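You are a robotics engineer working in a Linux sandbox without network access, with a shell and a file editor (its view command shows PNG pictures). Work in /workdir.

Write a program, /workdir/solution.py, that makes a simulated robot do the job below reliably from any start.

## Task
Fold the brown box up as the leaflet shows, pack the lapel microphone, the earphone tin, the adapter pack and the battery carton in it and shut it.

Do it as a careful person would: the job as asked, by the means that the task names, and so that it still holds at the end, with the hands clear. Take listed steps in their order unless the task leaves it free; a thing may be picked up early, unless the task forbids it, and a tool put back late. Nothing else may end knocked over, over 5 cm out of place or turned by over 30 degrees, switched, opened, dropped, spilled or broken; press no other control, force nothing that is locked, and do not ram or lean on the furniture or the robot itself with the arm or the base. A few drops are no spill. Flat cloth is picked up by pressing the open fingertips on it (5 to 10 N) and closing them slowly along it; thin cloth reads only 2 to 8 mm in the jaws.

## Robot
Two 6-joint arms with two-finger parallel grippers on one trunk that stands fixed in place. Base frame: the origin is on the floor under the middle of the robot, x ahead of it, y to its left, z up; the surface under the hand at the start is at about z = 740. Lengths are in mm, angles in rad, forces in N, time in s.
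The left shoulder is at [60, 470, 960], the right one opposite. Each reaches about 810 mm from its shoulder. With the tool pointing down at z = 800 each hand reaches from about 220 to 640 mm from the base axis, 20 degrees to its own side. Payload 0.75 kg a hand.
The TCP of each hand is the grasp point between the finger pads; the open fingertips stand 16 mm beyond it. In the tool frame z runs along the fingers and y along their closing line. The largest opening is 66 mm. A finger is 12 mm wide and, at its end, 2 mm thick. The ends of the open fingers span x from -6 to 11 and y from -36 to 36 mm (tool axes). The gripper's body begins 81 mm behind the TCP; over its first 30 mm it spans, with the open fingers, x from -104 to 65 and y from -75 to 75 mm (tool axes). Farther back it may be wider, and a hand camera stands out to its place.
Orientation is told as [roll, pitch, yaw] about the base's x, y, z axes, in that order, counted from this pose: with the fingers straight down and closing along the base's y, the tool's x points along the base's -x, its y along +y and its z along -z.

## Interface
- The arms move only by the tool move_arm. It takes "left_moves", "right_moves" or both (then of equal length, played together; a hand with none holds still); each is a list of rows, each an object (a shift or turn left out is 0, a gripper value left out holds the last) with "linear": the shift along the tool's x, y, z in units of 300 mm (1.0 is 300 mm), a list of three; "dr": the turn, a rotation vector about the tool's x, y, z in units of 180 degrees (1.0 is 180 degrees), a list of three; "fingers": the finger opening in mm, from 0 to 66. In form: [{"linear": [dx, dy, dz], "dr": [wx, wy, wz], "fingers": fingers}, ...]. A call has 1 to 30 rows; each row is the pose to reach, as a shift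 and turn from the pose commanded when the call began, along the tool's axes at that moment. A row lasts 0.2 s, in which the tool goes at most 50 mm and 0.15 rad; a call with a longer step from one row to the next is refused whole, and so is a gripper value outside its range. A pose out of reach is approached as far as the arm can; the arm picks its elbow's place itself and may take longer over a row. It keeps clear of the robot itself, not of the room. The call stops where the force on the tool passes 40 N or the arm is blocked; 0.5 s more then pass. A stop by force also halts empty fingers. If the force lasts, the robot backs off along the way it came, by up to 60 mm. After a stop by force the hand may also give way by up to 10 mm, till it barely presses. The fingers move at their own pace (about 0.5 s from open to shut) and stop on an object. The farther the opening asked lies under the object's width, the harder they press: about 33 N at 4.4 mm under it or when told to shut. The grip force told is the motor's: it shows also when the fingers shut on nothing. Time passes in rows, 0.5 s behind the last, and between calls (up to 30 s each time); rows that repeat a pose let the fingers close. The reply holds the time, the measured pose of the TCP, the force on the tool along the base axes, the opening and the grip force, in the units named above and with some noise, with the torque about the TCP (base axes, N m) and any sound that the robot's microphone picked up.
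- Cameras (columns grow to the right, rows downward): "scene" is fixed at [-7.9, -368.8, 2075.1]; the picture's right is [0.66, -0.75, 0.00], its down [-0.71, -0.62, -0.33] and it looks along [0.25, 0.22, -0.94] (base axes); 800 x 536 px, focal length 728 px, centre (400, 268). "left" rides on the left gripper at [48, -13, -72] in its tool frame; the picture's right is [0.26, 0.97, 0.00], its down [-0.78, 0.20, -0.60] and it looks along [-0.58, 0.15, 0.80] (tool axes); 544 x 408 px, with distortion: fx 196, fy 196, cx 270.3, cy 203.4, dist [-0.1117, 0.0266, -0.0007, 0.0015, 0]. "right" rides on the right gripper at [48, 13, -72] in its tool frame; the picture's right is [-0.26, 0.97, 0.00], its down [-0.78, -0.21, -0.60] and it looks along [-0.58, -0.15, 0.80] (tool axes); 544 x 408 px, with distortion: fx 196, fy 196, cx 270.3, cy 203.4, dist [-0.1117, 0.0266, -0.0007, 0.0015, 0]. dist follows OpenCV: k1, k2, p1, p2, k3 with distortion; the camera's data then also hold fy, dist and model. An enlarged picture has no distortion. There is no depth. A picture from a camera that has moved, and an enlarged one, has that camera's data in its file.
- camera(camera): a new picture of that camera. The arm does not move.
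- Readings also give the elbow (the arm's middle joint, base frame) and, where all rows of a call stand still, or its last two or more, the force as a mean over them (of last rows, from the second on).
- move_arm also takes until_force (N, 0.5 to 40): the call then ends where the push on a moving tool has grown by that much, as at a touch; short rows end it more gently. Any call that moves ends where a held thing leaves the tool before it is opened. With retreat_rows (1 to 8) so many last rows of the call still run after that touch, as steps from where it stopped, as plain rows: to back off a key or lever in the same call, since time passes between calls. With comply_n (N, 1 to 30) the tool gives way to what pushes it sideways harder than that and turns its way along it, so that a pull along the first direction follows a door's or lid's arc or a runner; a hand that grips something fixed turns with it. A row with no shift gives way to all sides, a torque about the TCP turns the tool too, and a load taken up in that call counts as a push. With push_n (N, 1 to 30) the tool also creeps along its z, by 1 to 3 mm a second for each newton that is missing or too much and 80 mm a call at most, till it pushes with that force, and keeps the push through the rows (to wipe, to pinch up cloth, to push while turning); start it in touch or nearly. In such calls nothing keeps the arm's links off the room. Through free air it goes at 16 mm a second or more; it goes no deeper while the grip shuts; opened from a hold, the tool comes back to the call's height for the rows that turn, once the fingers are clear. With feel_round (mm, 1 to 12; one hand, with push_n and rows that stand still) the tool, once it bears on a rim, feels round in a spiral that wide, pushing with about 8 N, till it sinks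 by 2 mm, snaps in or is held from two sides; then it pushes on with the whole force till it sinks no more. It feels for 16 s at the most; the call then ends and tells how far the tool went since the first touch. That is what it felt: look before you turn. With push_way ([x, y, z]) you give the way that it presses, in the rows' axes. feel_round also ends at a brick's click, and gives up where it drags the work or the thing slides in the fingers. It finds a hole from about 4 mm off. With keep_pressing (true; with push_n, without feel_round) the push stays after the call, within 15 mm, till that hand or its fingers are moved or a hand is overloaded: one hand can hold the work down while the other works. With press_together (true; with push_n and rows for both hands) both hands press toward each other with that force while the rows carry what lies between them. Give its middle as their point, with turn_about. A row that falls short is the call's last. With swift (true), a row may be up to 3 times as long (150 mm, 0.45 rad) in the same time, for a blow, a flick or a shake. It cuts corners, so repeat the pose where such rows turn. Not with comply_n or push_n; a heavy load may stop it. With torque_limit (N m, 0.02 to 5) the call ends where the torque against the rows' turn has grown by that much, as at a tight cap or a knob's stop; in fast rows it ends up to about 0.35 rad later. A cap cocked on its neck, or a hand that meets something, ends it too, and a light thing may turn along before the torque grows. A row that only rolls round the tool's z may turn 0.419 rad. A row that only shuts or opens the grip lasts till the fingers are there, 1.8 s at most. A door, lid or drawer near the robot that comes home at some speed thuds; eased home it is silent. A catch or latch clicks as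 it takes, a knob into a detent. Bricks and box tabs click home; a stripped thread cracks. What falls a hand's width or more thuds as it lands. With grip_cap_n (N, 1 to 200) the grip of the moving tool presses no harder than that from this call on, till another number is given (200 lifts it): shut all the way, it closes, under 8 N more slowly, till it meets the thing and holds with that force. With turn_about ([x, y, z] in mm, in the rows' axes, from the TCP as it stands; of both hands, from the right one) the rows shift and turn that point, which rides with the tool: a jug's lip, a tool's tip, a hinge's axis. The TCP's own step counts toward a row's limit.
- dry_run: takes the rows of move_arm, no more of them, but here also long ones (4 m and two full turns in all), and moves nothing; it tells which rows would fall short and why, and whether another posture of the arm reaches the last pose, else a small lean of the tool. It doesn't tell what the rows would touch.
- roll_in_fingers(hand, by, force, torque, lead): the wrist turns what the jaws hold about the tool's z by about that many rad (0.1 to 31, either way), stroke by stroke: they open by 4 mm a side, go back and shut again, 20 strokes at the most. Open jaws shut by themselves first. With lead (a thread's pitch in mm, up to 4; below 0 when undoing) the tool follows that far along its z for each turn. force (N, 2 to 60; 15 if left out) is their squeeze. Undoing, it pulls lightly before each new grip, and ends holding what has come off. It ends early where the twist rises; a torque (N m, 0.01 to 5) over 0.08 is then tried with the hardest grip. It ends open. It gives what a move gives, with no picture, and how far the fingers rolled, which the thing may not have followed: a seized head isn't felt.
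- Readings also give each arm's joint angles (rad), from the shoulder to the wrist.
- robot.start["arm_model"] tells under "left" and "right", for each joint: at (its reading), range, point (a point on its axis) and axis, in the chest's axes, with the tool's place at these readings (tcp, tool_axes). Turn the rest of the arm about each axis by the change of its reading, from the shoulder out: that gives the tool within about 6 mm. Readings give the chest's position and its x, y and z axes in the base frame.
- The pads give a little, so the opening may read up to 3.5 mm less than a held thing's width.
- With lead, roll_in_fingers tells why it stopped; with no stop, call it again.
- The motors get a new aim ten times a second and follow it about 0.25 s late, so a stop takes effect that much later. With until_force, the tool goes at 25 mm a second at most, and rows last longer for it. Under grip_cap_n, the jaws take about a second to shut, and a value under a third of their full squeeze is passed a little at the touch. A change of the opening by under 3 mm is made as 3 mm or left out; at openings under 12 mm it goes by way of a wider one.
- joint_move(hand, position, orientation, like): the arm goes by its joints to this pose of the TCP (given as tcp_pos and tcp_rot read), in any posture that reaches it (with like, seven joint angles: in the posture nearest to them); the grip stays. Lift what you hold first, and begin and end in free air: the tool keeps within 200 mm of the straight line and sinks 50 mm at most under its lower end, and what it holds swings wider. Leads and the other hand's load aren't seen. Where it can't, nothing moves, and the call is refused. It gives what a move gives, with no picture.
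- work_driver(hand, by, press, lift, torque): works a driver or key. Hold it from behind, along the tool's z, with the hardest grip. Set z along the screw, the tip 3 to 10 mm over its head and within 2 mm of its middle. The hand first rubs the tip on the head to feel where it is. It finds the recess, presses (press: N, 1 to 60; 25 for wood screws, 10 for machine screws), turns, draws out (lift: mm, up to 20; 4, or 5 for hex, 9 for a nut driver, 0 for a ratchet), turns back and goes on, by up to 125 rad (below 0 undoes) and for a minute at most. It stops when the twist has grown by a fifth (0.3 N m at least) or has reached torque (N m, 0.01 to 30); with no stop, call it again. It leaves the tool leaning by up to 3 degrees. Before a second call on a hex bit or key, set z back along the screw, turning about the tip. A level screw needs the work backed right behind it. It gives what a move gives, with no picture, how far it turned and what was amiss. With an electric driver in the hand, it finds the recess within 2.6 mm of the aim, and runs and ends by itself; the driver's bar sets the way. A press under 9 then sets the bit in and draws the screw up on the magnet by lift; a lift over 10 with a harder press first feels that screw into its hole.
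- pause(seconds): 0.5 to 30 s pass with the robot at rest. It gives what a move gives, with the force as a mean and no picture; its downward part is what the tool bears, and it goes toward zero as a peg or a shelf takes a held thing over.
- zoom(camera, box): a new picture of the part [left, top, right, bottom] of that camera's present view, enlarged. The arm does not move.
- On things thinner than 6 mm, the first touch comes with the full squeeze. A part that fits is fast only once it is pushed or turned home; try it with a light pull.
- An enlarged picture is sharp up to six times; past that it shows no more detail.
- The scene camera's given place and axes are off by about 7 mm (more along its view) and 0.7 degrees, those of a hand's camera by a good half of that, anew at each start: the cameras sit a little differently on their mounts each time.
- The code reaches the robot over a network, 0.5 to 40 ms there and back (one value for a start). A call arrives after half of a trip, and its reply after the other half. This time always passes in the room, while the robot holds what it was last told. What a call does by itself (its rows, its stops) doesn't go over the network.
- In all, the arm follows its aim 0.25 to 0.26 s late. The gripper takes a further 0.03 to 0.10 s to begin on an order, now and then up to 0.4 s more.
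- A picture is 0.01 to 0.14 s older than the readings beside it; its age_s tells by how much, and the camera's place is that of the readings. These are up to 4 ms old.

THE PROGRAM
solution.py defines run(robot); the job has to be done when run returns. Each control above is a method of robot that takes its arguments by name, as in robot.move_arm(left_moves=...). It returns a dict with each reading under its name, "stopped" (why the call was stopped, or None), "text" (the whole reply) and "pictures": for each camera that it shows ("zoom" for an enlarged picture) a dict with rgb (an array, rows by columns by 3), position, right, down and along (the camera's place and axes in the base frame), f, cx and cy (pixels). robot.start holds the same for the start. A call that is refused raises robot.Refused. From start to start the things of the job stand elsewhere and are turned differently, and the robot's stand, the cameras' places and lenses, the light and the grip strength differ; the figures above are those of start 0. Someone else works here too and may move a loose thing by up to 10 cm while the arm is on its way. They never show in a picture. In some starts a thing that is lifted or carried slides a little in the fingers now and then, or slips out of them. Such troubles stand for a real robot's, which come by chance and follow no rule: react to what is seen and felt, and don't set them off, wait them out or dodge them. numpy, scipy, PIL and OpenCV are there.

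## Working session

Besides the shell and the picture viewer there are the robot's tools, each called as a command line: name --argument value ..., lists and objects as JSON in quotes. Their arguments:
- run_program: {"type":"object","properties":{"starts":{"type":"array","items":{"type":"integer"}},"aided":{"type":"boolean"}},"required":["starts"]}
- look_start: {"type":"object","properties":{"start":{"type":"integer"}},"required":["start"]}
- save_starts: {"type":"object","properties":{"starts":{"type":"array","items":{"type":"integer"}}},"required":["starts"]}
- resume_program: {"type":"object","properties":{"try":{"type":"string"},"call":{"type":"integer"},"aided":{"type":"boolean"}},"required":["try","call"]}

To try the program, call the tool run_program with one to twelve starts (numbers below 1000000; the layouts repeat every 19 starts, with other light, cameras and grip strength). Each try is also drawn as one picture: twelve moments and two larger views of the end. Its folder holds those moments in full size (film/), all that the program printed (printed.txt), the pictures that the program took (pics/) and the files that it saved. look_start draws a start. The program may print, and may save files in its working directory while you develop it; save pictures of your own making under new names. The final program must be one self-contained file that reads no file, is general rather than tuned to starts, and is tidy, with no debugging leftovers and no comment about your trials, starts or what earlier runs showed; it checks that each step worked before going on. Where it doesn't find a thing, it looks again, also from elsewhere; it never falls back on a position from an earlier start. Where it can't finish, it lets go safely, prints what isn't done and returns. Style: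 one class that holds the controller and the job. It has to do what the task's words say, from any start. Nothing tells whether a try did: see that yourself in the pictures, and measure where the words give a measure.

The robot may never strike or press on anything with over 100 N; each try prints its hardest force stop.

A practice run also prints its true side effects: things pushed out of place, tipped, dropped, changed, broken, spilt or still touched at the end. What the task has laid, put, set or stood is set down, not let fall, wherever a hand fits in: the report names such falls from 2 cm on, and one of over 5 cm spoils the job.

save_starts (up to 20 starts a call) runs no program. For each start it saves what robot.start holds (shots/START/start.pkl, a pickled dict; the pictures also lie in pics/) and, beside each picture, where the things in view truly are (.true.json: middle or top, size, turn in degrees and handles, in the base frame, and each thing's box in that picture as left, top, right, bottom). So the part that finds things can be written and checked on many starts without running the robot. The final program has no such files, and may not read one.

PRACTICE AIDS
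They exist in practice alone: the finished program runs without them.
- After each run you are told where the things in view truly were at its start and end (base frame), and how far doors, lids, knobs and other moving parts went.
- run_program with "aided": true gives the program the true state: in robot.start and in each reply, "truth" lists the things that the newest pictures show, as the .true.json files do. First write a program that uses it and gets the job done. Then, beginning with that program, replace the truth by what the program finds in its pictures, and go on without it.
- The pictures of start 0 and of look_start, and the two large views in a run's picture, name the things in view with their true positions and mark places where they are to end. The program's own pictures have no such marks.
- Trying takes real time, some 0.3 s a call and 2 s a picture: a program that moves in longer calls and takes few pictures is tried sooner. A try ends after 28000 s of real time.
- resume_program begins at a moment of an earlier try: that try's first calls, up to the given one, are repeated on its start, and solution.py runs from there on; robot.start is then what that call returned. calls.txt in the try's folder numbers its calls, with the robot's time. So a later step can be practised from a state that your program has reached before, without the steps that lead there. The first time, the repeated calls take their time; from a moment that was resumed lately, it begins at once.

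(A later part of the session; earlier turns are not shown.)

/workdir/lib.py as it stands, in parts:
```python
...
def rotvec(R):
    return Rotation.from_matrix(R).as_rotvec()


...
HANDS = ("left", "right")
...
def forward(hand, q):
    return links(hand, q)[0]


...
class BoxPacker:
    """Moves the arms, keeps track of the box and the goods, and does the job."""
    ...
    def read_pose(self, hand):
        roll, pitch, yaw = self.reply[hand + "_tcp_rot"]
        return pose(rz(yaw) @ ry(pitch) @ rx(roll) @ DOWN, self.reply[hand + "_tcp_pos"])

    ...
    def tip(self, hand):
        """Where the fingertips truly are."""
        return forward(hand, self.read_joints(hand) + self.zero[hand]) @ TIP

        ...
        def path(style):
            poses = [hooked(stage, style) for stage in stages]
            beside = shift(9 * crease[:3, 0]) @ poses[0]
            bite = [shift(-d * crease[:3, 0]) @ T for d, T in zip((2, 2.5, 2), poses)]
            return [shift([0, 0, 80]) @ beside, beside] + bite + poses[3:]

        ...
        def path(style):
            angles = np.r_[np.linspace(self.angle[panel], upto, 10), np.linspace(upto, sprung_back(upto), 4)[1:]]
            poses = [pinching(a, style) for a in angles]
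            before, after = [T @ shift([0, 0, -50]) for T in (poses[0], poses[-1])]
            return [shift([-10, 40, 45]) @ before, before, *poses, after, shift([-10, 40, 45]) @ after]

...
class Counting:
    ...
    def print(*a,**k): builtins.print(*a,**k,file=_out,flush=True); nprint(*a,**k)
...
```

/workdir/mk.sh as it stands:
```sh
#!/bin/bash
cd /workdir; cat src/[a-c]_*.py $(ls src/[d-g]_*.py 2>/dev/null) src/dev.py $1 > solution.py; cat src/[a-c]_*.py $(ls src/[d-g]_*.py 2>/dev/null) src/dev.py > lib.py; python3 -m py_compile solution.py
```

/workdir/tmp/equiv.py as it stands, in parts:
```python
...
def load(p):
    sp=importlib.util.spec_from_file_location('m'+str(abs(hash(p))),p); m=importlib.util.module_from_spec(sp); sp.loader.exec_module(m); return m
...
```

```bash
cd /workdir && cat > tmp/drift.py <<'E'
import pickle,glob,re,sys
sys.path.insert(0,'/workdir')
from lib import *
for run in sys.argv[1:]:
    r=glob.glob('runs/'+run+'*')[0]; t=open(r+'/notes.txt').read()
    print(r,'slips',re.findall(r'slip (\d+)',t),'stops',re.findall(r'STOP (\d+)',t))
    for f in sorted(glob.glob(r+'/state_*.pkl'),key=lambda f:int(re.search(r'state_(\d+)',f).group(1)))[::2]:
        n,d=pickle.load(open(f,'rb')); b=BoxPacker.__new__(BoxPacker); b.__dict__.update(d); out=[]
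        for h in HANDS:
            M,W=b.read_pose(h),forward(h,b.wanted[h]); out+=[h[0],(M-W)[:3,3].round().astype(int),np.degrees(rotvec(M[:3,:3]@W[:3,:3].T)).round(1)]
        print('  ',n,*out)
E
python3 tmp/drift.py 099_start1024 099_start1025 111
```

```text
runs/099_start1024 slips ['401', '403', '411'] stops []
   33 l [-2  0 -3] [-1.1 -0.1 -0.1] r [ 4  2 -1] [ 0.7 -0.4 -0. ]
   79 l [-1  1 -4] [-1.  -0.1  0.1] r [ 1  0 -2] [ 0.8 -0.7  0. ]
   133 l [-2  2 -3] [-1.1 -0.1  0. ] r [1 2 0] [ 0.9 -0.9  0.1]
   200 l [-4  1 -2] [-1.1  0.  -0. ] r [1 1 2] [ 0.6 -0.9  0.2]
   243 l [-2  3 -2] [-1.2 -0.2  0.2] r [ 0  1 -1] [ 0.7 -0.4 -0. ]
   295 l [-1  2 -2] [-0.9 -0.4  0.2] r [3 5 0] [ 0.9 -0.8 -0.2]
   348 l [ 0  1 -3] [-1.   0.1  0. ] r [-1  3  0] [ 0.7 -0.4 -0. ]
   421 l [-2  1 -2] [-0.7 -0.3  0. ] r [-2  2 -5] [ 1.6 -0.   0.2]
   461 l [-2  1 -3] [-0.6 -0.4 -0.1] r [ 0  0 -3] [ 1.6 -0.2 -0.2]
   500 l [-2  2 -4] [-0.6 -0.2  0.3] r [ 0  0 -3] [ 1.6 -0.6 -0.1]
   544 l [-2  1 -2] [-0.5 -0.4 -0.1] r [ 0  0 -5] [ 1.6 -0.6 -0. ]
   589 l [-4  0 -4] [-0.6 -0.2 -0.1] r [-2  2 -3] [ 1.7 -0.2 -0. ]
   635 l [-6 -1 -3] [-0.8 -0.2  0. ] r [ 1  1 -4] [ 1.7 -0.2 -0. ]
   685 l [-6 -1 -3] [-0.8 -0.3 -0. ] r [-1  1 -2] [ 1.5 -0.1  0.1]
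runs/099_start1025 slips ['409', '411', '413'] stops []
   34 l [-3  0 -4] [-1.   0.1  0. ] r [ 1  3 -1] [ 0.7 -0.6 -0. ]
   80 l [-3  2 -5] [-0.9 -0.1  0.3] r [ 1  3 -2] [ 1.  -0.4  0.1]
   134 l [-3  1 -4] [-1.2 -0.2  0.1] r [ 1  3 -2] [ 1.  -0.5 -0.1]
   188 l [-4  1 -4] [-1.1  0.1 -0.1] r [ 3  3 -1] [ 1.  -0.2  0.1]
   248 l [-3  2 -4] [-1.  0. -0.] r [-2  1 -3] [ 0.8 -0.2 -0.2]
   299 l [-2  3 -2] [-1.  -0.4  0.1] r [ 1  3 -1] [ 1.  -0.5 -0.2]
   352 l [-3  2 -5] [-1.   0.  -0.2] r [-1  4 -1] [ 0.9 -0.3  0.1]
   434 l [-1  1 -3] [-0.6 -0.3  0. ] r [-1  2 -5] [ 1.6 -0.3  0.2]
   474 l [ 0  2 -3] [-0.3 -0.2 -0.3] r [ 0  1 -5] [ 1.5 -0.3 -0.1]
   513 l [-3  2 -3] [-0.4  0.1 -0.3] r [-1  2 -4] [ 1.8 -0.5 -0.1]
   557 l [-1  3 -1] [-0.3 -0.2  0. ] r [ 1  1 -4] [ 1.7 -0.5 -0.1]
   601 l [-2  0 -3] [-0.1  0.  -0.1] r [ 1  2 -5] [ 1.8 -0.4 -0.2]
   654 l [-4 -1 -2] [-0.2 -0.1  0. ] r [ 0  1 -5] [ 1.7 -0.2 -0. ]
   731 l [-3  0 -1] [-0.5 -0.2  0. ] r [ 2  0 -4] [ 1.8 -0.5  0.2]
runs/111_start1024 slips [] stops ['395']
   406 l [ 0  1 -4] [0.2 0.9 0.2] r [-5  1 -8] [ 0.6  1.  -0.3]
   449 l [-2  1 -4] [ 0.3  0.8 -0.3] r [-2  1 -4] [0.4 0.2 0.1]
   493 l [-1  1 -5] [0.1 1.  0.1] r [ 1  0 -5] [ 0.5  0.3 -0.2]
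   530 l [1 2 0] [ 0.2  0.1 -0.1] r [ 0  2 -4] [0.4 0.5 0.1]
   574 l [ 0  0 -2] [ 0.3  0.5 -0.1] r [-1  1 -5] [ 0.6  0.4 -0.2]
   618 l [-1  2 -3] [ 0.2  0.4 -0.2] r [ 0  1 -2] [ 0.3  0.3 -0.2]
   656 l [-1  2 -5] [ 0.2  0.7 -0.3] r [ 0  2 -6] [ 0.5  0.3 -0.2]
   700 l [-4 -1 -5] [-0.   0.9  0. ] r [-1  2 -5] [0.4 0.7 0.1]
   743 l [-4 -1 -5] [-0.   0.7  0. ] r [ 0  2 -5] [0.5 0.6 0.1]
```

```bash
cd /workdir && cat > e28.py <<'E'
def run(robot):
    d=pickle.load(open('/workdir/runs/098_start1024/calib.pkl','rb')); b=BoxPacker.__new__(BoxPacker); b.__dict__.update(d); b.robot=Counting(robot,0); b.reply=robot.start
    for h in HANDS:
        M,W=b.tip(h),b.parked[h]; builtins.print(robot.start['t'],h,(M-W)[:3,3].round().astype(int),np.degrees(rotvec(M[:3,:3]@W[:3,:3].T)).round(1),'tip',M[:3,3].round(),robot.start[h+'_wrist_force'])
E
./mk.sh e28.py
```

```text
(no output)
```

resume_program --try "098_start1024" --call 429

```text
start 1024: the program ran to its end; ended at 759 s after 0 calls; force stops 0; side effects: none; picture: runs/112_start1024/film.png
truly, at the start (base frame, mm): brown box middle [439.0, 42.0, 741.0], turned -3.0 degrees; lapel microphone middle [587.0, -248.0, 754.0], turned -81.0 degrees; brown box inside top [439.0, 44.0, 743.0], turned -3.0 degrees; earphone tin middle [507.0, -257.0, 754.0], turned -84.0 degrees; adapter pack middle [432.0, -266.0, 754.0], turned -87.0 degrees; battery carton middle [366.0, -273.0, 753.0], turned -80.0 degrees; goods tray middle [480.0, -260.0, 745.0], turned -84.0 degrees; brown box left side middle [318.0, 48.0, 741.0], turned to 0.0 degrees (shut 90.0, open 0.0); brown box left back ear middle [324.0, 164.0, 741.0], turned to 0.0 degrees (shut 90.0, open 0.0); brown box inner wall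 middle [430.0, -129.0, 741.0], turned to 0.0 degrees (shut 90.0, open 0.0); brown box back wall middle [445.0, 158.0, 741.0], turned to -0.0 degrees (shut 90.0, open 0.0); brown box left front ear middle [312.0, -69.0, 741.0], turned to -0.0 degrees (shut 90.0, open 0.0); brown box front wall middle [433.0, -74.0, 741.0], turned to -0.0 degrees (shut 90.0, open 0.0); brown box wall top middle [431.0, -102.0, 741.0], turned to -0.0 degrees (shut 90.0, open 0.0); brown box right front ear middle [553.0, -81.0, 741.0], turned to -0.0 degrees (shut 90.0, open 0.0); brown box right side middle [560.0, 36.0, 741.0], turned to 0.0 degrees (shut 90.0, open 0.0)
truly, at the end (base frame, mm): brown box middle [432.0, -54.0, 741.0], turned 0.0 degrees; lapel microphone middle [587.0, -248.0, 754.0], turned -81.0 degrees; brown box inside top [432.0, -52.0, 743.0], turned 0.0 degrees; earphone tin middle [507.0, -257.0, 754.0], turned -84.0 degrees; adapter pack middle [432.0, -266.0, 754.0], turned -87.0 degrees; battery carton middle [366.0, -273.0, 753.0], turned -80.0 degrees; brown box lid flap middle [431.0, 273.0, 800.0], turned to 0.1 degrees (shut 90.0, open 0.0); goods tray middle [480.0, -260.0, 745.0], turned -84.0 degrees; brown box left lid wing middle [320.0, 172.0, 776.0], turned to 0.2 degrees (shut 90.0, open 0.0); brown box lid middle [432.0, 169.0, 775.0], turned to -1.0 degrees (shut 90.0, open 0.0)
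truly, parts that move: brown box left side turns from 90 (shut) to 0 (open) degrees: 0 at the start, 0 to 150.5 on the way, 89.2 at the end; brown box left back ear turns from 90 (shut) to 0 (open) degrees: 0 at the start, -44 to 146.1 on the way, 85.8 at the end; brown box inner wall turns from 90 (shut) to 0 (open) degrees: 0 at the start, -0.2 to 109.7 on the way, 97.7 at the end; brown box back wall turns from 90 (shut) to 0 (open) degrees: -0 at the start, -0 to 41.9 on the way, 14.9 at the end; brown box left front ear turns from 90 (shut) to 0 (open) degrees: -0 at the start, -44 to 147.2 on the way, 89.6 at the end; brown box front wall turns from 90 (shut) to 0 (open) degrees: -0 at the start, -0.2 to 90.9 on the way, 89.5 at the end; brown box wall top turns from 90 (shut) to 0 (open) degrees: -0 at the start, -0.1 to 97.5 on the way, 81.3 at the end; brown box right front ear turns from 90 (shut) to 0 (open) degrees: -0 at the start, -61 to 144.8 on the way, 89.6 at the end
758.5 left [0 2 0] [ 0.6 -0.6 -0.1] tip [ 300.  522. 1000.] [6.5, 1.4, 0.7]
758.5 right [ -2 -14 -24] [ 1.4 -0.6 -0.2] tip [ 298. -534.  976.] [6.2, -1.9, 1.1]
```

resume_program --try "098_start1024" --call 383

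```text
start 1024: the program ran to its end; ended at 679 s after 0 calls; force stops 0; side effects: none; picture: runs/113_start1024/film.png
truly, at the start (base frame, mm): brown box middle [439.0, 42.0, 741.0], turned -3.0 degrees; lapel microphone middle [587.0, -248.0, 754.0], turned -81.0 degrees; brown box inside top [439.0, 44.0, 743.0], turned -3.0 degrees; earphone tin middle [507.0, -257.0, 754.0], turned -84.0 degrees; adapter pack middle [432.0, -266.0, 754.0], turned -87.0 degrees; battery carton middle [366.0, -273.0, 753.0], turned -80.0 degrees; goods tray middle [480.0, -260.0, 745.0], turned -84.0 degrees; brown box left side middle [318.0, 48.0, 741.0], turned to 0.0 degrees (shut 90.0, open 0.0); brown box left back ear middle [324.0, 164.0, 741.0], turned to 0.0 degrees (shut 90.0, open 0.0); brown box inner wall middle [430.0, -129.0, 741.0], turned to 0.0 degrees (shut 90.0, open 0.0); brown box back wall middle [445.0, 158.0, 741.0], turned to -0.0 degrees (shut 90.0, open 0.0); brown box left front ear middle [312.0, -69.0, 741.0], turned to -0.0 degrees (shut 90.0, open 0.0); brown box front wall middle [433.0, -74.0, 741.0], turned to -0.0 degrees (shut 90.0, open 0.0); brown box wall top middle [431.0, -102.0, 741.0], turned to -0.0 degrees (shut 90.0, open 0.0); brown box right front ear middle [553.0, -81.0, 741.0], turned to -0.0 degrees (shut 90.0, open 0.0); brown box right side middle [560.0, 36.0, 741.0], turned to 0.0 degrees (shut 90.0, open 0.0)
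truly, at the end (base frame, mm): brown box middle [438.0, 94.0, 741.0], turned 6.0 degrees; lapel microphone middle [587.0, -248.0, 754.0], turned -81.0 degrees; brown box inside top [438.0, 95.0, 743.0], turned 6.0 degrees; earphone tin middle [507.0, -257.0, 754.0], turned -84.0 degrees; adapter pack middle [432.0, -266.0, 754.0], turned -87.0 degrees; battery carton middle [366.0, -273.0, 753.0], turned -80.0 degrees; brown box lid flap middle [403.0, 426.0, 742.0], turned to 0.1 degrees (shut 90.0, open 0.0); brown box left lid wing middle [304.0, 311.0, 742.0], turned to 0.2 degrees (shut 90.0, open 0.0); brown box lid middle [414.0, 320.0, 741.0], turned to -0.0 degrees (shut 90.0, open 0.0); brown box right lid wing middle [525.0, 335.0, 742.0], turned to 0.1 degrees (shut 90.0, open 0.0); goods tray middle [480.0, -260.0, 745.0], turned -84.0 degrees; brown box left back ear middle [360.0, 176.0, 766.0], turned to 86.4 degrees (shut 90.0, open 0.0); brown box back wall middle [426.0, 209.0, 741.0], turned to -0.0 degrees (shut 90.0, open 0.0)
truly, parts that move: brown box left side turns from 90 (shut) to 0 (open) degrees: 0 at the start, 0 to 150.5 on the way, 90 at the end; brown box left back ear turns from 90 (shut) to 0 (open) degrees: 0 at the start, -44 to 146.1 on the way, 86.4 at the end; brown box inner wall turns from 90 (shut) to 0 (open) degrees: 0 at the start, -0.2 to 109.7 on the way, 97.8 at the end; brown box back wall turns from 90 (shut) to 0 (open) degrees: -0 at the start, -0 to 0.2 on the way, -0 at the end; brown box left front ear turns from 90 (shut) to 0 (open) degrees: -0 at the start, -44 to 147.2 on the way, 89.6 at the end; brown box front wall turns from 90 (shut) to 0 (open) degrees: -0 at the start, -0.2 to 90.9 on the way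, 89.5 at the end; brown box wall top turns from 90 (shut) to 0 (open) degrees: -0 at the start, -0.1 to 97.5 on the way, 81.3 at the end; brown box right front ear turns from 90 (shut) to 0 (open) degrees: -0 at the start, -61 to 144.8 on the way, 89.6 at the end
679.0 left [-1  0 -2] [-0.6 -0.1  0.1] tip [299. 520. 998.] [6.3, 1.3, 0.0]
679.0 right [ 0  1 -4] [ 1.8 -0.5  0.1] tip [ 300. -519.  996.] [3.7, -1.0, 0.6]
```

resume_program --try "098_start1024" --call 404

```text
start 1024: the program ran to its end; ended at 714 s after 0 calls; force stops 0; side effects: none; picture: runs/114_start1024/film.png
truly, at the start (base frame, mm): brown box middle [439.0, 42.0, 741.0], turned -3.0 degrees; lapel microphone middle [587.0, -248.0, 754.0], turned -81.0 degrees; brown box inside top [439.0, 44.0, 743.0], turned -3.0 degrees; earphone tin middle [507.0, -257.0, 754.0], turned -84.0 degrees; adapter pack middle [432.0, -266.0, 754.0], turned -87.0 degrees; battery carton middle [366.0, -273.0, 753.0], turned -80.0 degrees; goods tray middle [480.0, -260.0, 745.0], turned -84.0 degrees; brown box left side middle [318.0, 48.0, 741.0], turned to 0.0 degrees (shut 90.0, open 0.0); brown box left back ear middle [324.0, 164.0, 741.0], turned to 0.0 degrees (shut 90.0, open 0.0); brown box inner wall middle [430.0, -129.0, 741.0], turned to 0.0 degrees (shut 90.0, open 0.0); brown box back wall middle [445.0, 158.0, 741.0], turned to -0.0 degrees (shut 90.0, open 0.0); brown box left front ear middle [312.0, -69.0, 741.0], turned to -0.0 degrees (shut 90.0, open 0.0); brown box front wall middle [433.0, -74.0, 741.0], turned to -0.0 degrees (shut 90.0, open 0.0); brown box wall top middle [431.0, -102.0, 741.0], turned to -0.0 degrees (shut 90.0, open 0.0);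 brown box right front ear middle [553.0, -81.0, 741.0], turned to -0.0 degrees (shut 90.0, open 0.0); brown box right side middle [560.0, 36.0, 741.0], turned to 0.0 degrees (shut 90.0, open 0.0)
truly, at the end (base frame, mm): brown box middle [431.0, -51.0, 741.0], turned 1.0 degrees; lapel microphone middle [587.0, -248.0, 754.0], turned -81.0 degrees; brown box inside top [431.0, -50.0, 743.0], turned 1.0 degrees; earphone tin middle [507.0, -257.0, 754.0], turned -84.0 degrees; adapter pack middle [432.0, -266.0, 754.0], turned -87.0 degrees; battery carton middle [366.0, -273.0, 753.0], turned -80.0 degrees; brown box lid flap middle [424.0, 282.0, 742.0], turned to 0.1 degrees (shut 90.0, open 0.0); goods tray middle [480.0, -260.0, 745.0], turned -84.0 degrees; brown box left lid wing middle [315.0, 177.0, 742.0], turned to 0.2 degrees (shut 90.0, open 0.0)
truly, parts that move: brown box left side turns from 90 (shut) to 0 (open) degrees: 0 at the start, 0 to 89.9 on the way, 89.9 at the end; brown box left back ear turns from 90 (shut) to 0 (open) degrees: 0 at the start, 0 to 86.4 on the way, 86.4 at the end; brown box inner wall turns from 90 (shut) to 0 (open) degrees: 0 at the start, 0 to 0 on the way, 0 at the end; brown box back wall turns from 90 (shut) to 0 (open) degrees: -0 at the start, -0 to 0.1 on the way, 0.1 at the end; brown box left front ear turns from 90 (shut) to 0 (open) degrees: -0 at the start, -0 to -0 on the way, -0 at the end; brown box front wall turns from 90 (shut) to 0 (open) degrees: -0 at the start, -0 to 89.5 on the way, 89.5 at the end; brown box wall top turns from 90 (shut) to 0 (open) degrees: -0 at the start, -0 to 81.3 on the way, 81.3 at the end; brown box right front ear turns from 90 (shut) to 0 (open) degrees: -0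 at the start, -0 to -0 on the way, -0 at the end
713.7 left [0 3 0] [ 0.7 -0.1  0.1] tip [ 300.  523. 1000.] [-1.6, 0.1, -1.3]
713.7 right [ -2 -14 -26] [ 1.4 -0.3 -0.1] tip [ 298. -534.  974.] [0.6, -0.4, -0.4]
```

```bash
cd /workdir && ls && wc -l src/* && cat mk.sh final.py && cat src/c_core.py
```

```text
__pycache__
an1.py
an10.py
an11.py
an12.py
an13.py
an14.py
an15.py
an16.py
an17.py
an18.py
an2.py
an3.py
an4.py
an5.py
an6.py
an7.py
an8.py
an9.py
cams.py
e1.py
e10.py
e11.py
e12.py
e13.py
e14.py
e15.py
e16.py
e17.py
e18.py
e19.py
e2.py
e20.py
e21.py
e22.py
e23.py
e24.py
e25.py
e26.py
e27.py
e28.py
e29.py
e3.py
e30.py
e4.py
e5.py
e6.py
e7.py
e8.py
e9.py
ed.py
edges.py
final.py
last.sh
lib.py
lib0.py
lib_old.py
mk.sh
mock.py
mock2.py
mockall.py
nb.sh
notes.sh
outs.sh
pics
rebuild.py
rect.py
replay.py
rs.sh
runs
rv.py
sheet.py
shots
solution.py
src
srch.py
start0
t1.py
t2.py
tmp
vis0.py
vt0.py
vt1.py
vt10.py
vt11.py
vt2.py
vt3.py
vt4.py
vt5.py
vt6.py
vt7.py
vt8.py
vt9.py
    13 src/0_head.txt
   181 src/a_geom.py
   233 src/b_blank.py
   174 src/b_fit.py
    90 src/b_goods.py
   395 src/c_core.py
   387 src/d_fold.py
    95 src/dev.py
   149 src/e_goods.py
   174 src/e_lid.py
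   247 src/f_job.py
  2138 total
#!/bin/bash
cd /workdir; cat src/[a-c]_*.py $(ls src/[d-g]_*.py 2>/dev/null) src/dev.py $1 > solution.py; cat src/[a-c]_*.py $(ls src/[d-g]_*.py 2>/dev/null) src/dev.py > lib.py; python3 -m py_compile solution.py
"""Builds the clean solution.py from src without the development hooks."""
import glob, re, subprocess
text=open('/workdir/src/0_head.txt').read()+''.join(open(f).read() for f in sorted(glob.glob('/workdir/src/[a-f]_*.py')))
keep=('print(f"Backing off','print("The box is','print(f"Stopped','print(f"Couldn')
out=[]
for l in text.split('\n'):
    s=l.strip()
    if re.match(r'self\.(note|\w+_note)\(',s) or s.startswith('self.frame =') or (s.startswith('print(') and not s.startswith(keep)): continue
    out.append(l)
text='\n'.join(out).rstrip('\n')+'\n\n\ndef run(robot):\n    BoxPacker(robot).job()\n'
text=re.sub(r'\n+(# -{20})',r'\n\n\n\1',text)
text=re.sub(r'\n+(    # -{8} )',r'\n\n\1',text)
text=re.sub(r'\n{4,}','\n\n\n',text)
assert not re.search(r'note\b|self\.frame|truth|pickle|open\(',text), re.findall(r'.*(?:note\b|self\.frame|truth|pickle|open\().*',text)
open('/workdir/solution.py','w').write(text); compile(text,'solution.py','exec'); print(len(text.split('\n')),'lines; longest',max(map(len,text.split('\n'))))
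# ---------------------------------------------------------------- the controller and the job

JOINT_STIFFNESS = np.array([90.0, 250.0, 230.0, 45.0, 140.0, 15.0]) * 1000      # N mm a rad
JOINT_ERROR = np.radians([1.2, 0.4, 0.5, 2.0, 1.5, 1.2])
MOUNT_ERROR = np.array([3.0, 3.0, 6.0, 2.5, 2.5, 2.5])
FRONT = ("front wall", "wall top", "inner wall")
LOCKED = {"front wall": 89.5, "wall top": 80.0, "inner wall": 99.0, "near side": 90.0, "far side": 90.0,
          "near front ear": 89.5, "far front ear": 89.5}
ROLL = [(62, 55, 16), (72, 66, 18), (78, 78, 20), (82, 90, 30), (84, 90, 45), (86, 90, 60), (88, 90, 75)]      # FRONT's angles
TUCK = [(67, 118), (71, 119), (75, 117), (79, 108)]      # the lid's and the flap's angle
PRESS = [(80, -28, 38), (80.5, -22, 45), (81, -10, 52), (82, 2, 56),      # the lid's angle, the jaws' tilt and opening
         (84, 12, 58), (88, 12, 58), (91.5, 12, 58)]
PARKING = {"left": [(300, 520, 1000), (540, 600, 920)],
           "right": [(300, -520, 1000), (360, -770, 950), (60, -890, 950), (-240, -770, 950)]}


class GiveUp(Exception):
    """A step that can't be done."""


class Upset(Exception):
    """Something is not as the step under way took it to be."""


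class BoxPacker:
    """Moves the arms, keeps track of the box and the goods, and does the job."""

    def __init__(self, robot):
        self.robot = robot
        self.reply = robot.start
        self.scene = robot.start["pictures"]["scene"]
        self.scene_camera = camera_pose(self.scene)
        self.command = {h: self.read_pose(h) for h in HANDS}
        self.wanted = {h: self.read_joints(h) for h in HANDS}
        self.trim = {h: np.zeros(3) for h in HANDS}
        self.way = {h: np.zeros(6) for h in HANDS}
        self.push = {h: np.zeros(3) for h in HANDS}
        self.zero = {h: np.zeros(6) for h in HANDS}
        self.mount = {h: inv(self.read_pose(h)) @ camera_pose(robot.start["pictures"][h]) for h in HANDS}
        self.told_mount = dict(self.mount)
        self.parked = {h: self.out_of_sight(h) for h in HANDS}
        self.holder = None
        self.carrying = False
        self.sounds = ""
        self.box = None
        self.table_edge = self.leaflet = self.brown_room = None
        self.goods = {}
        self.first_seen = {}
        self.set_down = set()
        self.angle = dict.fromkeys(FOLDS, 0.0)
        self.seen = dict(self.angle)
        self.locked = ()
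        self.place = None

    # -------- readings

    def take(self, reply):
        """Keeps the reply to a move or a pause; after a stop the robot commands the measured poses.
        Card that slides out of the jaws stops a call as a lost load does, but does no harm: gives the
        row in which that happened, else 0. Any other stop, or a row that falls short, upsets the step."""
        self.reply = reply
        self.sounds += str(reply.get("heard", ""))
        stop = reply["stopped"] or ("out of reach" if "out of reach" in reply["text"] else "")
        if not stop:
            return 0
        self.stop_note()
        self.command = {h: self.read_pose(h) for h in HANDS}
        if "left the tool" in stop and not self.carrying:
            row = re.search(r"row (\d+)", stop)
            return int(row.group(1)) if row else 1
        for hand in set(HANDS) - {self.holder}:
            self.wanted[hand] = self.read_joints(hand)
            self.push[hand], self.trim[hand], self.way[hand] = np.zeros(3), np.zeros(3), np.zeros(6)
        raise Upset(stop)

    def read_pose(self, hand):
        roll, pitch, yaw = self.reply[hand + "_tcp_rot"]
        return pose(rz(yaw) @ ry(pitch) @ rx(roll) @ DOWN, self.reply[hand + "_tcp_pos"])

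    def read_joints(self, hand):
        told = np.delete(self.reply[hand + "_joint angles"], 2)
        finer = inverse(hand, self.read_pose(hand))
        return finer if finer is not None and abs(finer - told).max() < 0.01 else told

    def tip(self, hand):
        """Where the fingertips truly are."""
        return forward(hand, self.read_joints(hand) + self.zero[hand]) @ TIP

    def target(self, hand):
        """Where the fingertips were last sent."""
        return forward(hand, self.wanted[hand] + self.zero[hand]) @ TIP

    def joints_for(self, hand, tip):
        """The joints' readings at which the fingertips truly are at a pose."""
        q = inverse(hand, tip @ inv(TIP))
        if q is None or (q - self.zero[hand] < JOINT_LOW).any() or (q - self.zero[hand] > JOINT_HIGH).any():
            raise Upset(f"the {hand} hand can't reach {tip[:3, 3].round()}")
        return q - self.zero[hand]

    # -------- moving

    def send(self, joints, fingers=None, push=None, **options):
        """Plays lists of joint angles. Each joint is led by its lag and by what it
        takes for the fingertips to push with the force given. Openings and forces are given for
        each row or once for all; a force given once is taken up evenly."""
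        count = max(len(qs) for qs in joints.values())
        forces = {}
        for hand in joints:
            force = np.asarray((push or {}).get(hand, self.push[hand]), float)
            forces[hand] = force if force.ndim == 2 else np.linspace(self.push[hand], force, count + 1)[1:]
        if self.holder and self.holder not in joints:
            forces[self.holder] = [0, 0, self.push[self.holder][2]] - sum(forces.values()) * [1, 1, 0]
            joints = {**joints, self.holder: [self.wanted[self.holder]]}
        rows = [{} for _ in range(count)]
        for hand, qs in joints.items():
            openings = np.broadcast_to((fingers or {}).get(hand), count)
            for row, q, force, opening in zip(rows, list(qs) + [qs[-1]] * count, forces[hand], openings):
                self.way[hand] = np.clip(self.way[hand] + (q - self.wanted[hand]) / np.radians(0.1), -1, 1)
                self.wanted[hand], self.push[hand] = q, force
                lead = lag(hand, q, self.way[hand]) + force @ jacobian(hand, q) / JOINT_STIFFNESS
                row[hand] = (shift(self.trim[hand]) @ forward(hand, q + lead), opening)
        self.play(rows, options)

    def play(self, rows, options):
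        """Plays rows that give a pose and an opening for each moving hand. After a harmless stop it goes on,
        and gives a hand that was to hold still its command back."""
        still = {h: (T, None) for h, T in self.command.items()}
        while rows:
            steps, last = [], self.command
            for i, row in enumerate(rows):
                parts = int(max(max(np.divide(apart(last[h], T), (49, 0.145))) for h, (T, _) in row.items())) + 1
                steps += [(i + k // parts, {h: (blend(last[h], T, k / parts), opening) for h, (T, opening) in row.items()})
                          for k in range(1, parts + 1)]
                last = {h: T for h, (T, _) in row.items()}
            steps, call = steps[:20], {h + "_moves": [] for h in rows[0]}
            for _, row in steps:
                for hand, (T, opening) in row.items():
                    step = inv(self.command[hand]) @ T
                    move = {"linear": (step[:3, 3] / 300).tolist(), "dr": (rotvec(step[:3, :3]) / np.pi).tolist()}
                    call[hand + "_moves"].append(move if opening is None else {**move, "fingers": float(opening)})
            if stopped_in := self.take(self.robot.move_arm(**call, **options)):
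                rows = [{**still, **row} for row in rows[steps[stopped_in - 1][0]:] or rows[-1:]]
            else:
                self.command = {**self.command, **{h: T for h, (T, _) in steps[-1][1].items()}}
                rows = rows[steps[-1][0]:]

    def realign(self, hand):
        """Commands a hand in free air outright, as after a row that fell short its command is known only roughly."""
        T = self.command[hand]
        turn = Rotation.from_matrix(T[:3, :3] @ DOWN).as_euler("xyz")
        self.take(self.robot.joint_move(hand=hand, position=T[:3, 3].tolist(), orientation=turn.tolist(),
                                        like=self.reply[hand + "_joint angles"]))

    def wait(self, seconds):
        self.take(self.robot.pause(seconds=seconds))

    def swing(self, fingers=None, **tips):
        """Takes hands to poses by the shortest turn of their joints."""
        ends = {h: self.joints_for(h, T) for h, T in tips.items()}
        self.trim.update({h: np.zeros(3) for h in tips})
        count = max(int(max(abs(q - self.wanted[h]) / [0.07, 0.07, 0.09, 0.13, 0.13, 0.14])) + 1 for h, q in ends.items())
        self.send({h: np.linspace(self.wanted[h], q, count + 1)[1:] for h, q in ends.items()}, fingers)

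    def glide(self, speed=100.0, fingers=None, push=None, **paths):
        """Takes hands through poses along straight lines, at `speed` mm a second. Openings and
        forces may be given for each pose."""
        paths = {h: [self.target(h)] + (p if isinstance(p, list) else [p]) for h, p in paths.items()}
        joints, along = {h: [] for h in paths}, []
        for i in range(len(next(iter(paths.values()))) - 1):
            gaps = [apart(p[i], p[i + 1]) for p in paths.values()]
            count = int(max(max(mm, 120 * rad) for mm, rad in gaps) / (0.2 * speed)) + 1
            along += [i + (k + 1) / count for k in range(count)]
            for h, p in paths.items():
                joints[h] += [self.joints_for(h, blend(p[i], p[i + 1], (k + 1) / count)) for k in range(count)]
        fingers = {h: spread([w[0], *w], along) if np.ndim(w) else w for h, w in (fingers or {}).items()}
        push = {h: spread([self.push[h], *f], along) if np.ndim(f) == 2 else f for h, f in (push or {}).items()}
        self.send(joints, fingers, push)

    def lean_on(self, **forces):
        """Changes the force (N, base axes) with which hands push where they are."""
        self.send({h: [self.wanted[h]] * 3 for h in forces}, push=forces)

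    def settle(self, *hands, within=0.8, tries=4):
        """Corrects the command of hands in free air till they are where they were sent."""
        for _ in range(tries):
            off = [h for h in hands if apart(self.tip(h), self.target(h))[0] > within]
            if not off:
                return
            for h in off:
                miss = (self.target(h) - self.tip(h))[:3, 3]
                turn = self.joints_for(h, shift(miss) @ self.target(h)) - self.wanted[h]
                self.way[h] = np.clip(self.way[h] + turn / np.radians(0.1), -1, 1)
                self.trim[h] = self.trim[h] + miss
            self.send({h: [self.wanted[h]] for h in off})

    def firmer(self, hand, limit, axes=1):
        """The push, up to `limit` N, that would take a hand under a load to where it was sent."""
        J, miss = jacobian(hand, self.wanted[hand]), (self.target(hand) - self.tip(hand))[:3, 3] * axes
        force = self.push[hand] + 0.9 * np.linalg.solve(J / JOINT_STIFFNESS @ J.T + 0.15 * np.eye(3), miss)
        return force * limit / max(np.linalg.norm(force), limit)

    def follow(self, hand, poses, openings=None, limit=11.0):
        """Takes a hand through poses against a load, pushing harder where it falls behind."""
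        for i, T in enumerate(poses):
            self.glide(40, openings and {hand: [openings[i]]}, {hand: self.firmer(hand, limit)}, **{hand: T})
            self.note(hand, f"f{i} {self.push[hand].round()}", self.frame)

    def insist(self, hand, limit=11.0, within=2.5, tries=3):
        """Pushes on till a hand under a load is where it was sent."""
        for _ in range(tries):
            if apart(self.tip(hand), self.target(hand))[0] > within:
                self.lean_on(**{hand: self.firmer(hand, limit)})
                self.note(hand, f"insist {self.push[hand].round()}", self.frame)

    def grip(self, hand, opening, force=200):
        """Opens or shuts the jaws; they press with `force` N at the most till the next grip."""
        self.send({hand: [self.wanted[hand]] * 3}, {hand: opening}, grip_cap_n=force)
        return self.reply[hand + "_gripper_width"]

    # -------- looking

    def out_of_sight(self, hand):
        """The resting pose in which an arm hides least of the work from the scene camera."""
        work = np.array([(x, y, TABLE) for x in range(290, 600, 50) for y in range(-330, 460, 50)])
        size, (x0, y0, _) = np.array(self.scene["rgb"].shape[1::-1]), SHOULDER[hand]
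        column, row = np.clip(project(self.scene, self.scene_camera, work), 0, size - 1).astype(int).T
        poses = [pose(rz(np.arctan2(y - y0, x - x0)) @ DOWN, [x, y, z]) for x, y, z in PARKING[hand]]
        arms = [arm_shapes(hand, self.joints_for(hand, T)) for T in poses]
        hidden = [covered(self.scene, self.scene_camera, arm)[row, column].mean() for arm in arms]
        print("hidden", hand, np.round(hidden, 2))
        return poses[np.argmin(hidden + 0.015 * np.arange(len(poses)))]

    def look(self, hand):
        """A hand camera's picture, and the joint angles it was taken at."""
        picture = self.robot.camera(camera=hand)["pictures"][hand]
        return picture, inverse(hand, camera_pose(picture) @ inv(self.told_mount[hand]))

    def look_down(self, points, margin):
        """The scene camera's enlarged view of some points and of `margin` mm round them."""
        px = project(self.scene, self.scene_camera, points)
        size = np.array(self.scene["rgb"].shape[1::-1])
        half = np.ptp(px, axis=0) / 2 + margin * self.scene["f"] / np.linalg.norm(points[0] - self.scene_camera[:3, 3])
        half = size * min((half / size).max(), 0.5)
        middle = np.clip((px.min(0) + px.max(0)) / 2, half, size - half)
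        return self.robot.zoom(camera="scene", box=np.r_[middle - half, middle + half].tolist())["pictures"]["zoom"]

    def box_corners(self, angles=None):
        return on_slabs(slab_motions(self.box, angles or self.angle), slab_points()[0])

    def evidence(self, picture, camera):
        """What in a picture speaks for card. The table's rim, the leaflet's drawings and parts of the room are brown as well."""
        points = at_height(camera, rays_of(picture, camera, np.indices(picture["rgb"].shape[1::-1]).T + 0.5), TABLE)
        x, y = points.transpose(2, 0, 1)
        inward = x - self.table_edge[0] - self.table_edge[1] * y
        plain = (abs(inward + 5) > 13) & (x < self.leaflet[0] + self.leaflet[1] * y)
        if camera is not self.scene_camera:
            return card_evidence(picture["rgb"], plain, inward < -5, np.zeros_like(plain))
        if self.brown_room is not None:
            plain &= sample(self.brown_room, project(self.scene, camera, np.dstack([points, np.full_like(x, TABLE)]))) < 0.5
        arms = [shape for h in HANDS for shape in arm_shapes(h, self.read_joints(h) + self.zero[h])]
        return card_evidence(picture["rgb"], plain, inward < -5, covered(picture, camera, arms))

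    def learn_room(self):
        """Notes, while the blank lies flat, the free strip of the table and what else is brown in the scene camera's view."""
        picture = self.robot.camera(camera="scene")["pictures"]["scene"]
        self.table_edge, self.leaflet = free_strip(picture, self.scene_camera, self.box)
        blank = cv2.dilate(paint(picture, self.scene_camera, slab_motions(self.box, self.angle)), np.ones((7, 7), np.uint8))
        brown = np.float32((self.evidence(picture, self.scene_camera)[0] > 0.3) & (blank == 0))
        self.brown_room = cv2.dilate(cv2.erode(brown, np.ones((4, 4), np.uint8)), np.ones((7, 7), np.uint8))

    def check_box(self):
        """Makes sure that the box is still where it was last seen."""
        picture = self.look_down(self.box_corners(), 40)
        view = picture, self.scene_camera, self.evidence(picture, self.scene_camera)
        box, _ = fit_box(*view, self.box, [self.angle], [])
        gain = likeness(*view, box, self.angle) - likeness(*view, self.box, self.angle)
        self.check_note(picture, box, gain)
        if gain > 800 and np.greater(apart(box, self.box), (8, 0.07)).any():
            raise Upset("the box has moved")

    def see(self, *outcomes):
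        """Finds the box's pose and fold angles anew. They may be as last seen, as the step since
        then meant them to be, or as in another of its possible outcomes."""
        guesses = [dict(self.angle), self.seen] + [{**self.angle, **outcome} for outcome in outcomes]
        loose = [fold for fold in FOLDS if fold not in self.locked and any(abs(guess[fold]) > 1.5 for guess in guesses)]
        results = []
        for margin, folds in ((50, loose), (200, loose), (50, loose), (50, FOLDS), (None, FOLDS)):
            if margin:
                corners = np.concatenate([self.box_corners(guess) for guess in guesses])
                picture, camera = self.look_down(corners, margin), self.scene_camera
            else:
                picture, camera = self.look_from("right", carry(self.box, [0, 30, 0]), 300)
                self.park()
            evidence = self.evidence(picture, camera)
            box, angle = fit_box(picture, camera, evidence, self.box, guesses, folds)
            moved = apart(box, self.box)[0]
            results.append((misfit(picture, camera, evidence, box, angle) + (moved > 200) + 0.1 * (margin == 200), box, angle))
            self.see_note(picture, camera, guesses, *results[-1])
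            self.box = box if moved <= 200 else self.box
            if moved < 40 and results[-1][0] < 0.04:
                break
        wrong, self.box, self.seen = min(results[::-1], key=lambda result: round(result[0] / 0.04 - 0.5))
        self.angle.update(self.seen)
        if wrong > 0.25:
            raise GiveUp("making out the box")

    def look_from(self, hand, place, distance, style=(15, 0, 0)):
        """A hand camera's picture of a place that the fingers point at, and the camera's pose."""
        self.swing(fingers={hand: 66}, **{hand: self.within_reach(hand, pose(aim(*style), place) @ shift([0, 0, -distance]))})
        return self.look_now(hand)

    def look_now(self, hand):
        """A hand camera's picture from where it is, and the camera's true pose."""
        picture, q = self.look(hand)
        return picture, forward(hand, q + self.zero[hand]) @ self.mount[hand]

    def find_blank(self):
        """Looks for the flat blank with the scene camera and, unless that shows it clearly, with the hands'."""
        self.swing(fingers={h: 66 for h in HANDS}, **self.parked)
        found = [search_blank(self.robot.camera(camera="scene")["pictures"]["scene"], self.scene_camera)]
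        for hand in HANDS if found[0][1] < 0.6 else ():
            found.append(search_blank(*self.look_from(hand, [430, -100 * MIRROR[hand], TABLE], 260)))
            self.park()
        self.box, match = max(found, key=lambda f: f[1])
        print("blank", self.box[:3, 3], np.degrees(yaw_of(self.box)), match)
        return match > 0.3

    def calibrate(self):
        """Looks at the flat blank with all cameras and works out where it lies, where the cameras
        truly sit and by how much each joint's reading is off. Tells whether the views agree."""
        def from_the_scene():
            coarse = inv(self.box) @ self.scene_camera
            fit = fit_rim(self.look_down(self.box_corners(), 50), coarse, 0.3)
            print("scene fit", bool(fit))
            return inv(fit[0] if fit else coarse)

        before, views, bounds = from_the_scene(), [], {}
        spots = {"left": [(-90, 60, 110, 20, -40, -40), (-60, 170, 80, 5, -40, 35), (-40, 60, 120, 20, -80, -120),
                          (-80, 0, 70, 30, -30, -80), (-70, 230, 130, 15, -100, -60), (-110, 110, 130, 25, 0, 10)],
                 "right": [(-90, -70, 110, 20, 40, 40), (-70, -110, 80, 10, 40, -30), (-30, -90, 120, 20, 80, 120),
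                           (-80, 0, 70, 35, 30, 80), (-60, -170, 130, 15, 90, 60), (-120, -60, 130, 25, 10, -10)]}
        for hand in HANDS:
            pictures = []
            for x, y, z, lean, heading, roll in spots[hand]:
                self.swing(**{hand: self.within_reach(hand, pose(aim(lean, heading, roll), carry(self.box, [x, y, z])))})
                picture, q = self.look(hand)
                pictures.append(picture)
                fit = fit_rim(picture, inv(self.box) @ forward(hand, q) @ self.told_mount[hand])
                print(hand, None if fit is None else np.sqrt(fit[1].diagonal()).max().round(1), end="; ")
                if fit is not None:
                    views.append((hand, q, fit[0], np.linalg.cholesky(np.linalg.inv(fit[1] + 0.3 * np.eye(6))).T))
            bounds[hand] = (pictures[0], fingertip_bounds(pictures, self.told_mount[hand]))
            self.park(hand)
        after = from_the_scene()
        print("scene", np.round(apart(before, after), 3))
        if np.greater(apart(before, after), (4, 0.02)).any():
            return False

        def unpack(x):
            box = pose(rz(x[2] / 200) @ self.box[:3, :3], self.box[:3, 3] + [x[0], x[1], 0])
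            zero = {h: x[3 + 12 * i:9 + 12 * i] * JOINT_ERROR for i, h in enumerate(HANDS)}
            mount = {h: self.told_mount[h] @ nudged(np.eye(4), x[9 + 12 * i:15 + 12 * i] * MOUNT_ERROR)
                     for i, h in enumerate(HANDS)}
            return box, zero, mount

        def misses(x):
            box, zero, mount = unpack(x)
            out = [x[:3] / 20, x[3:]]
            for hand, q, seen, weight in views:
                T = inv(box) @ forward(hand, q + zero[hand]) @ mount[hand]
                out.append(weight @ np.r_[T[:3, 3] - seen[:3, 3], 200 * rotvec(T[:3, :3] @ seen[:3, :3].T)])
            for hand, (picture, found) in bounds.items():
                for end, (ways, reach) in zip(FINGER_ENDS, found):
                    out.append((project(picture, mount[hand], end) @ ways.T).max(0) - reach)
            return np.concatenate(out)

        fit = least_squares(misses, np.zeros(27), loss="soft_l1", f_scale=2.0)
        print("\ncal rms", fit.fun[27:-20].std().round(2), "fingers", fit.fun[-20:].round(1), "box", unpack(fit.x)[0][:3, 3], np.degrees(yaw_of(unpack(fit.x)[0])).round(2))
        if min(sum(view[0] == hand for view in views) for hand in HANDS) < 3 or np.median(abs(fit.fun)) > 2:
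            return False
        self.box, self.zero, self.mount = unpack(fit.x)
        print({h: np.degrees(z).round(1) for h, z in self.zero.items()}, (fit.x[9:15] * MOUNT_ERROR).round(1), (fit.x[21:27] * MOUNT_ERROR).round(1), np.median(abs(fit.fun)).round(2))
        self.scene_camera = self.box @ inv(after)
        return True

    def within_reach(self, hand, tip):
        """The pose, leant away from the shoulder if it would else need a nearly straight arm."""
        out = tip[:3, 3] - SHOULDER[hand]
        more = rotmat(np.radians(1) * unit([out[1], -out[0], 0]))
        for _ in range(45):
            if np.linalg.norm(carry(tip, [0, 0, -WRIST_TO_TCP - TIP[2, 3]]) - SHOULDER[hand]) < 580:
                break
            tip = pose(more @ tip[:3, :3], tip[:3, 3])
        return tip
```

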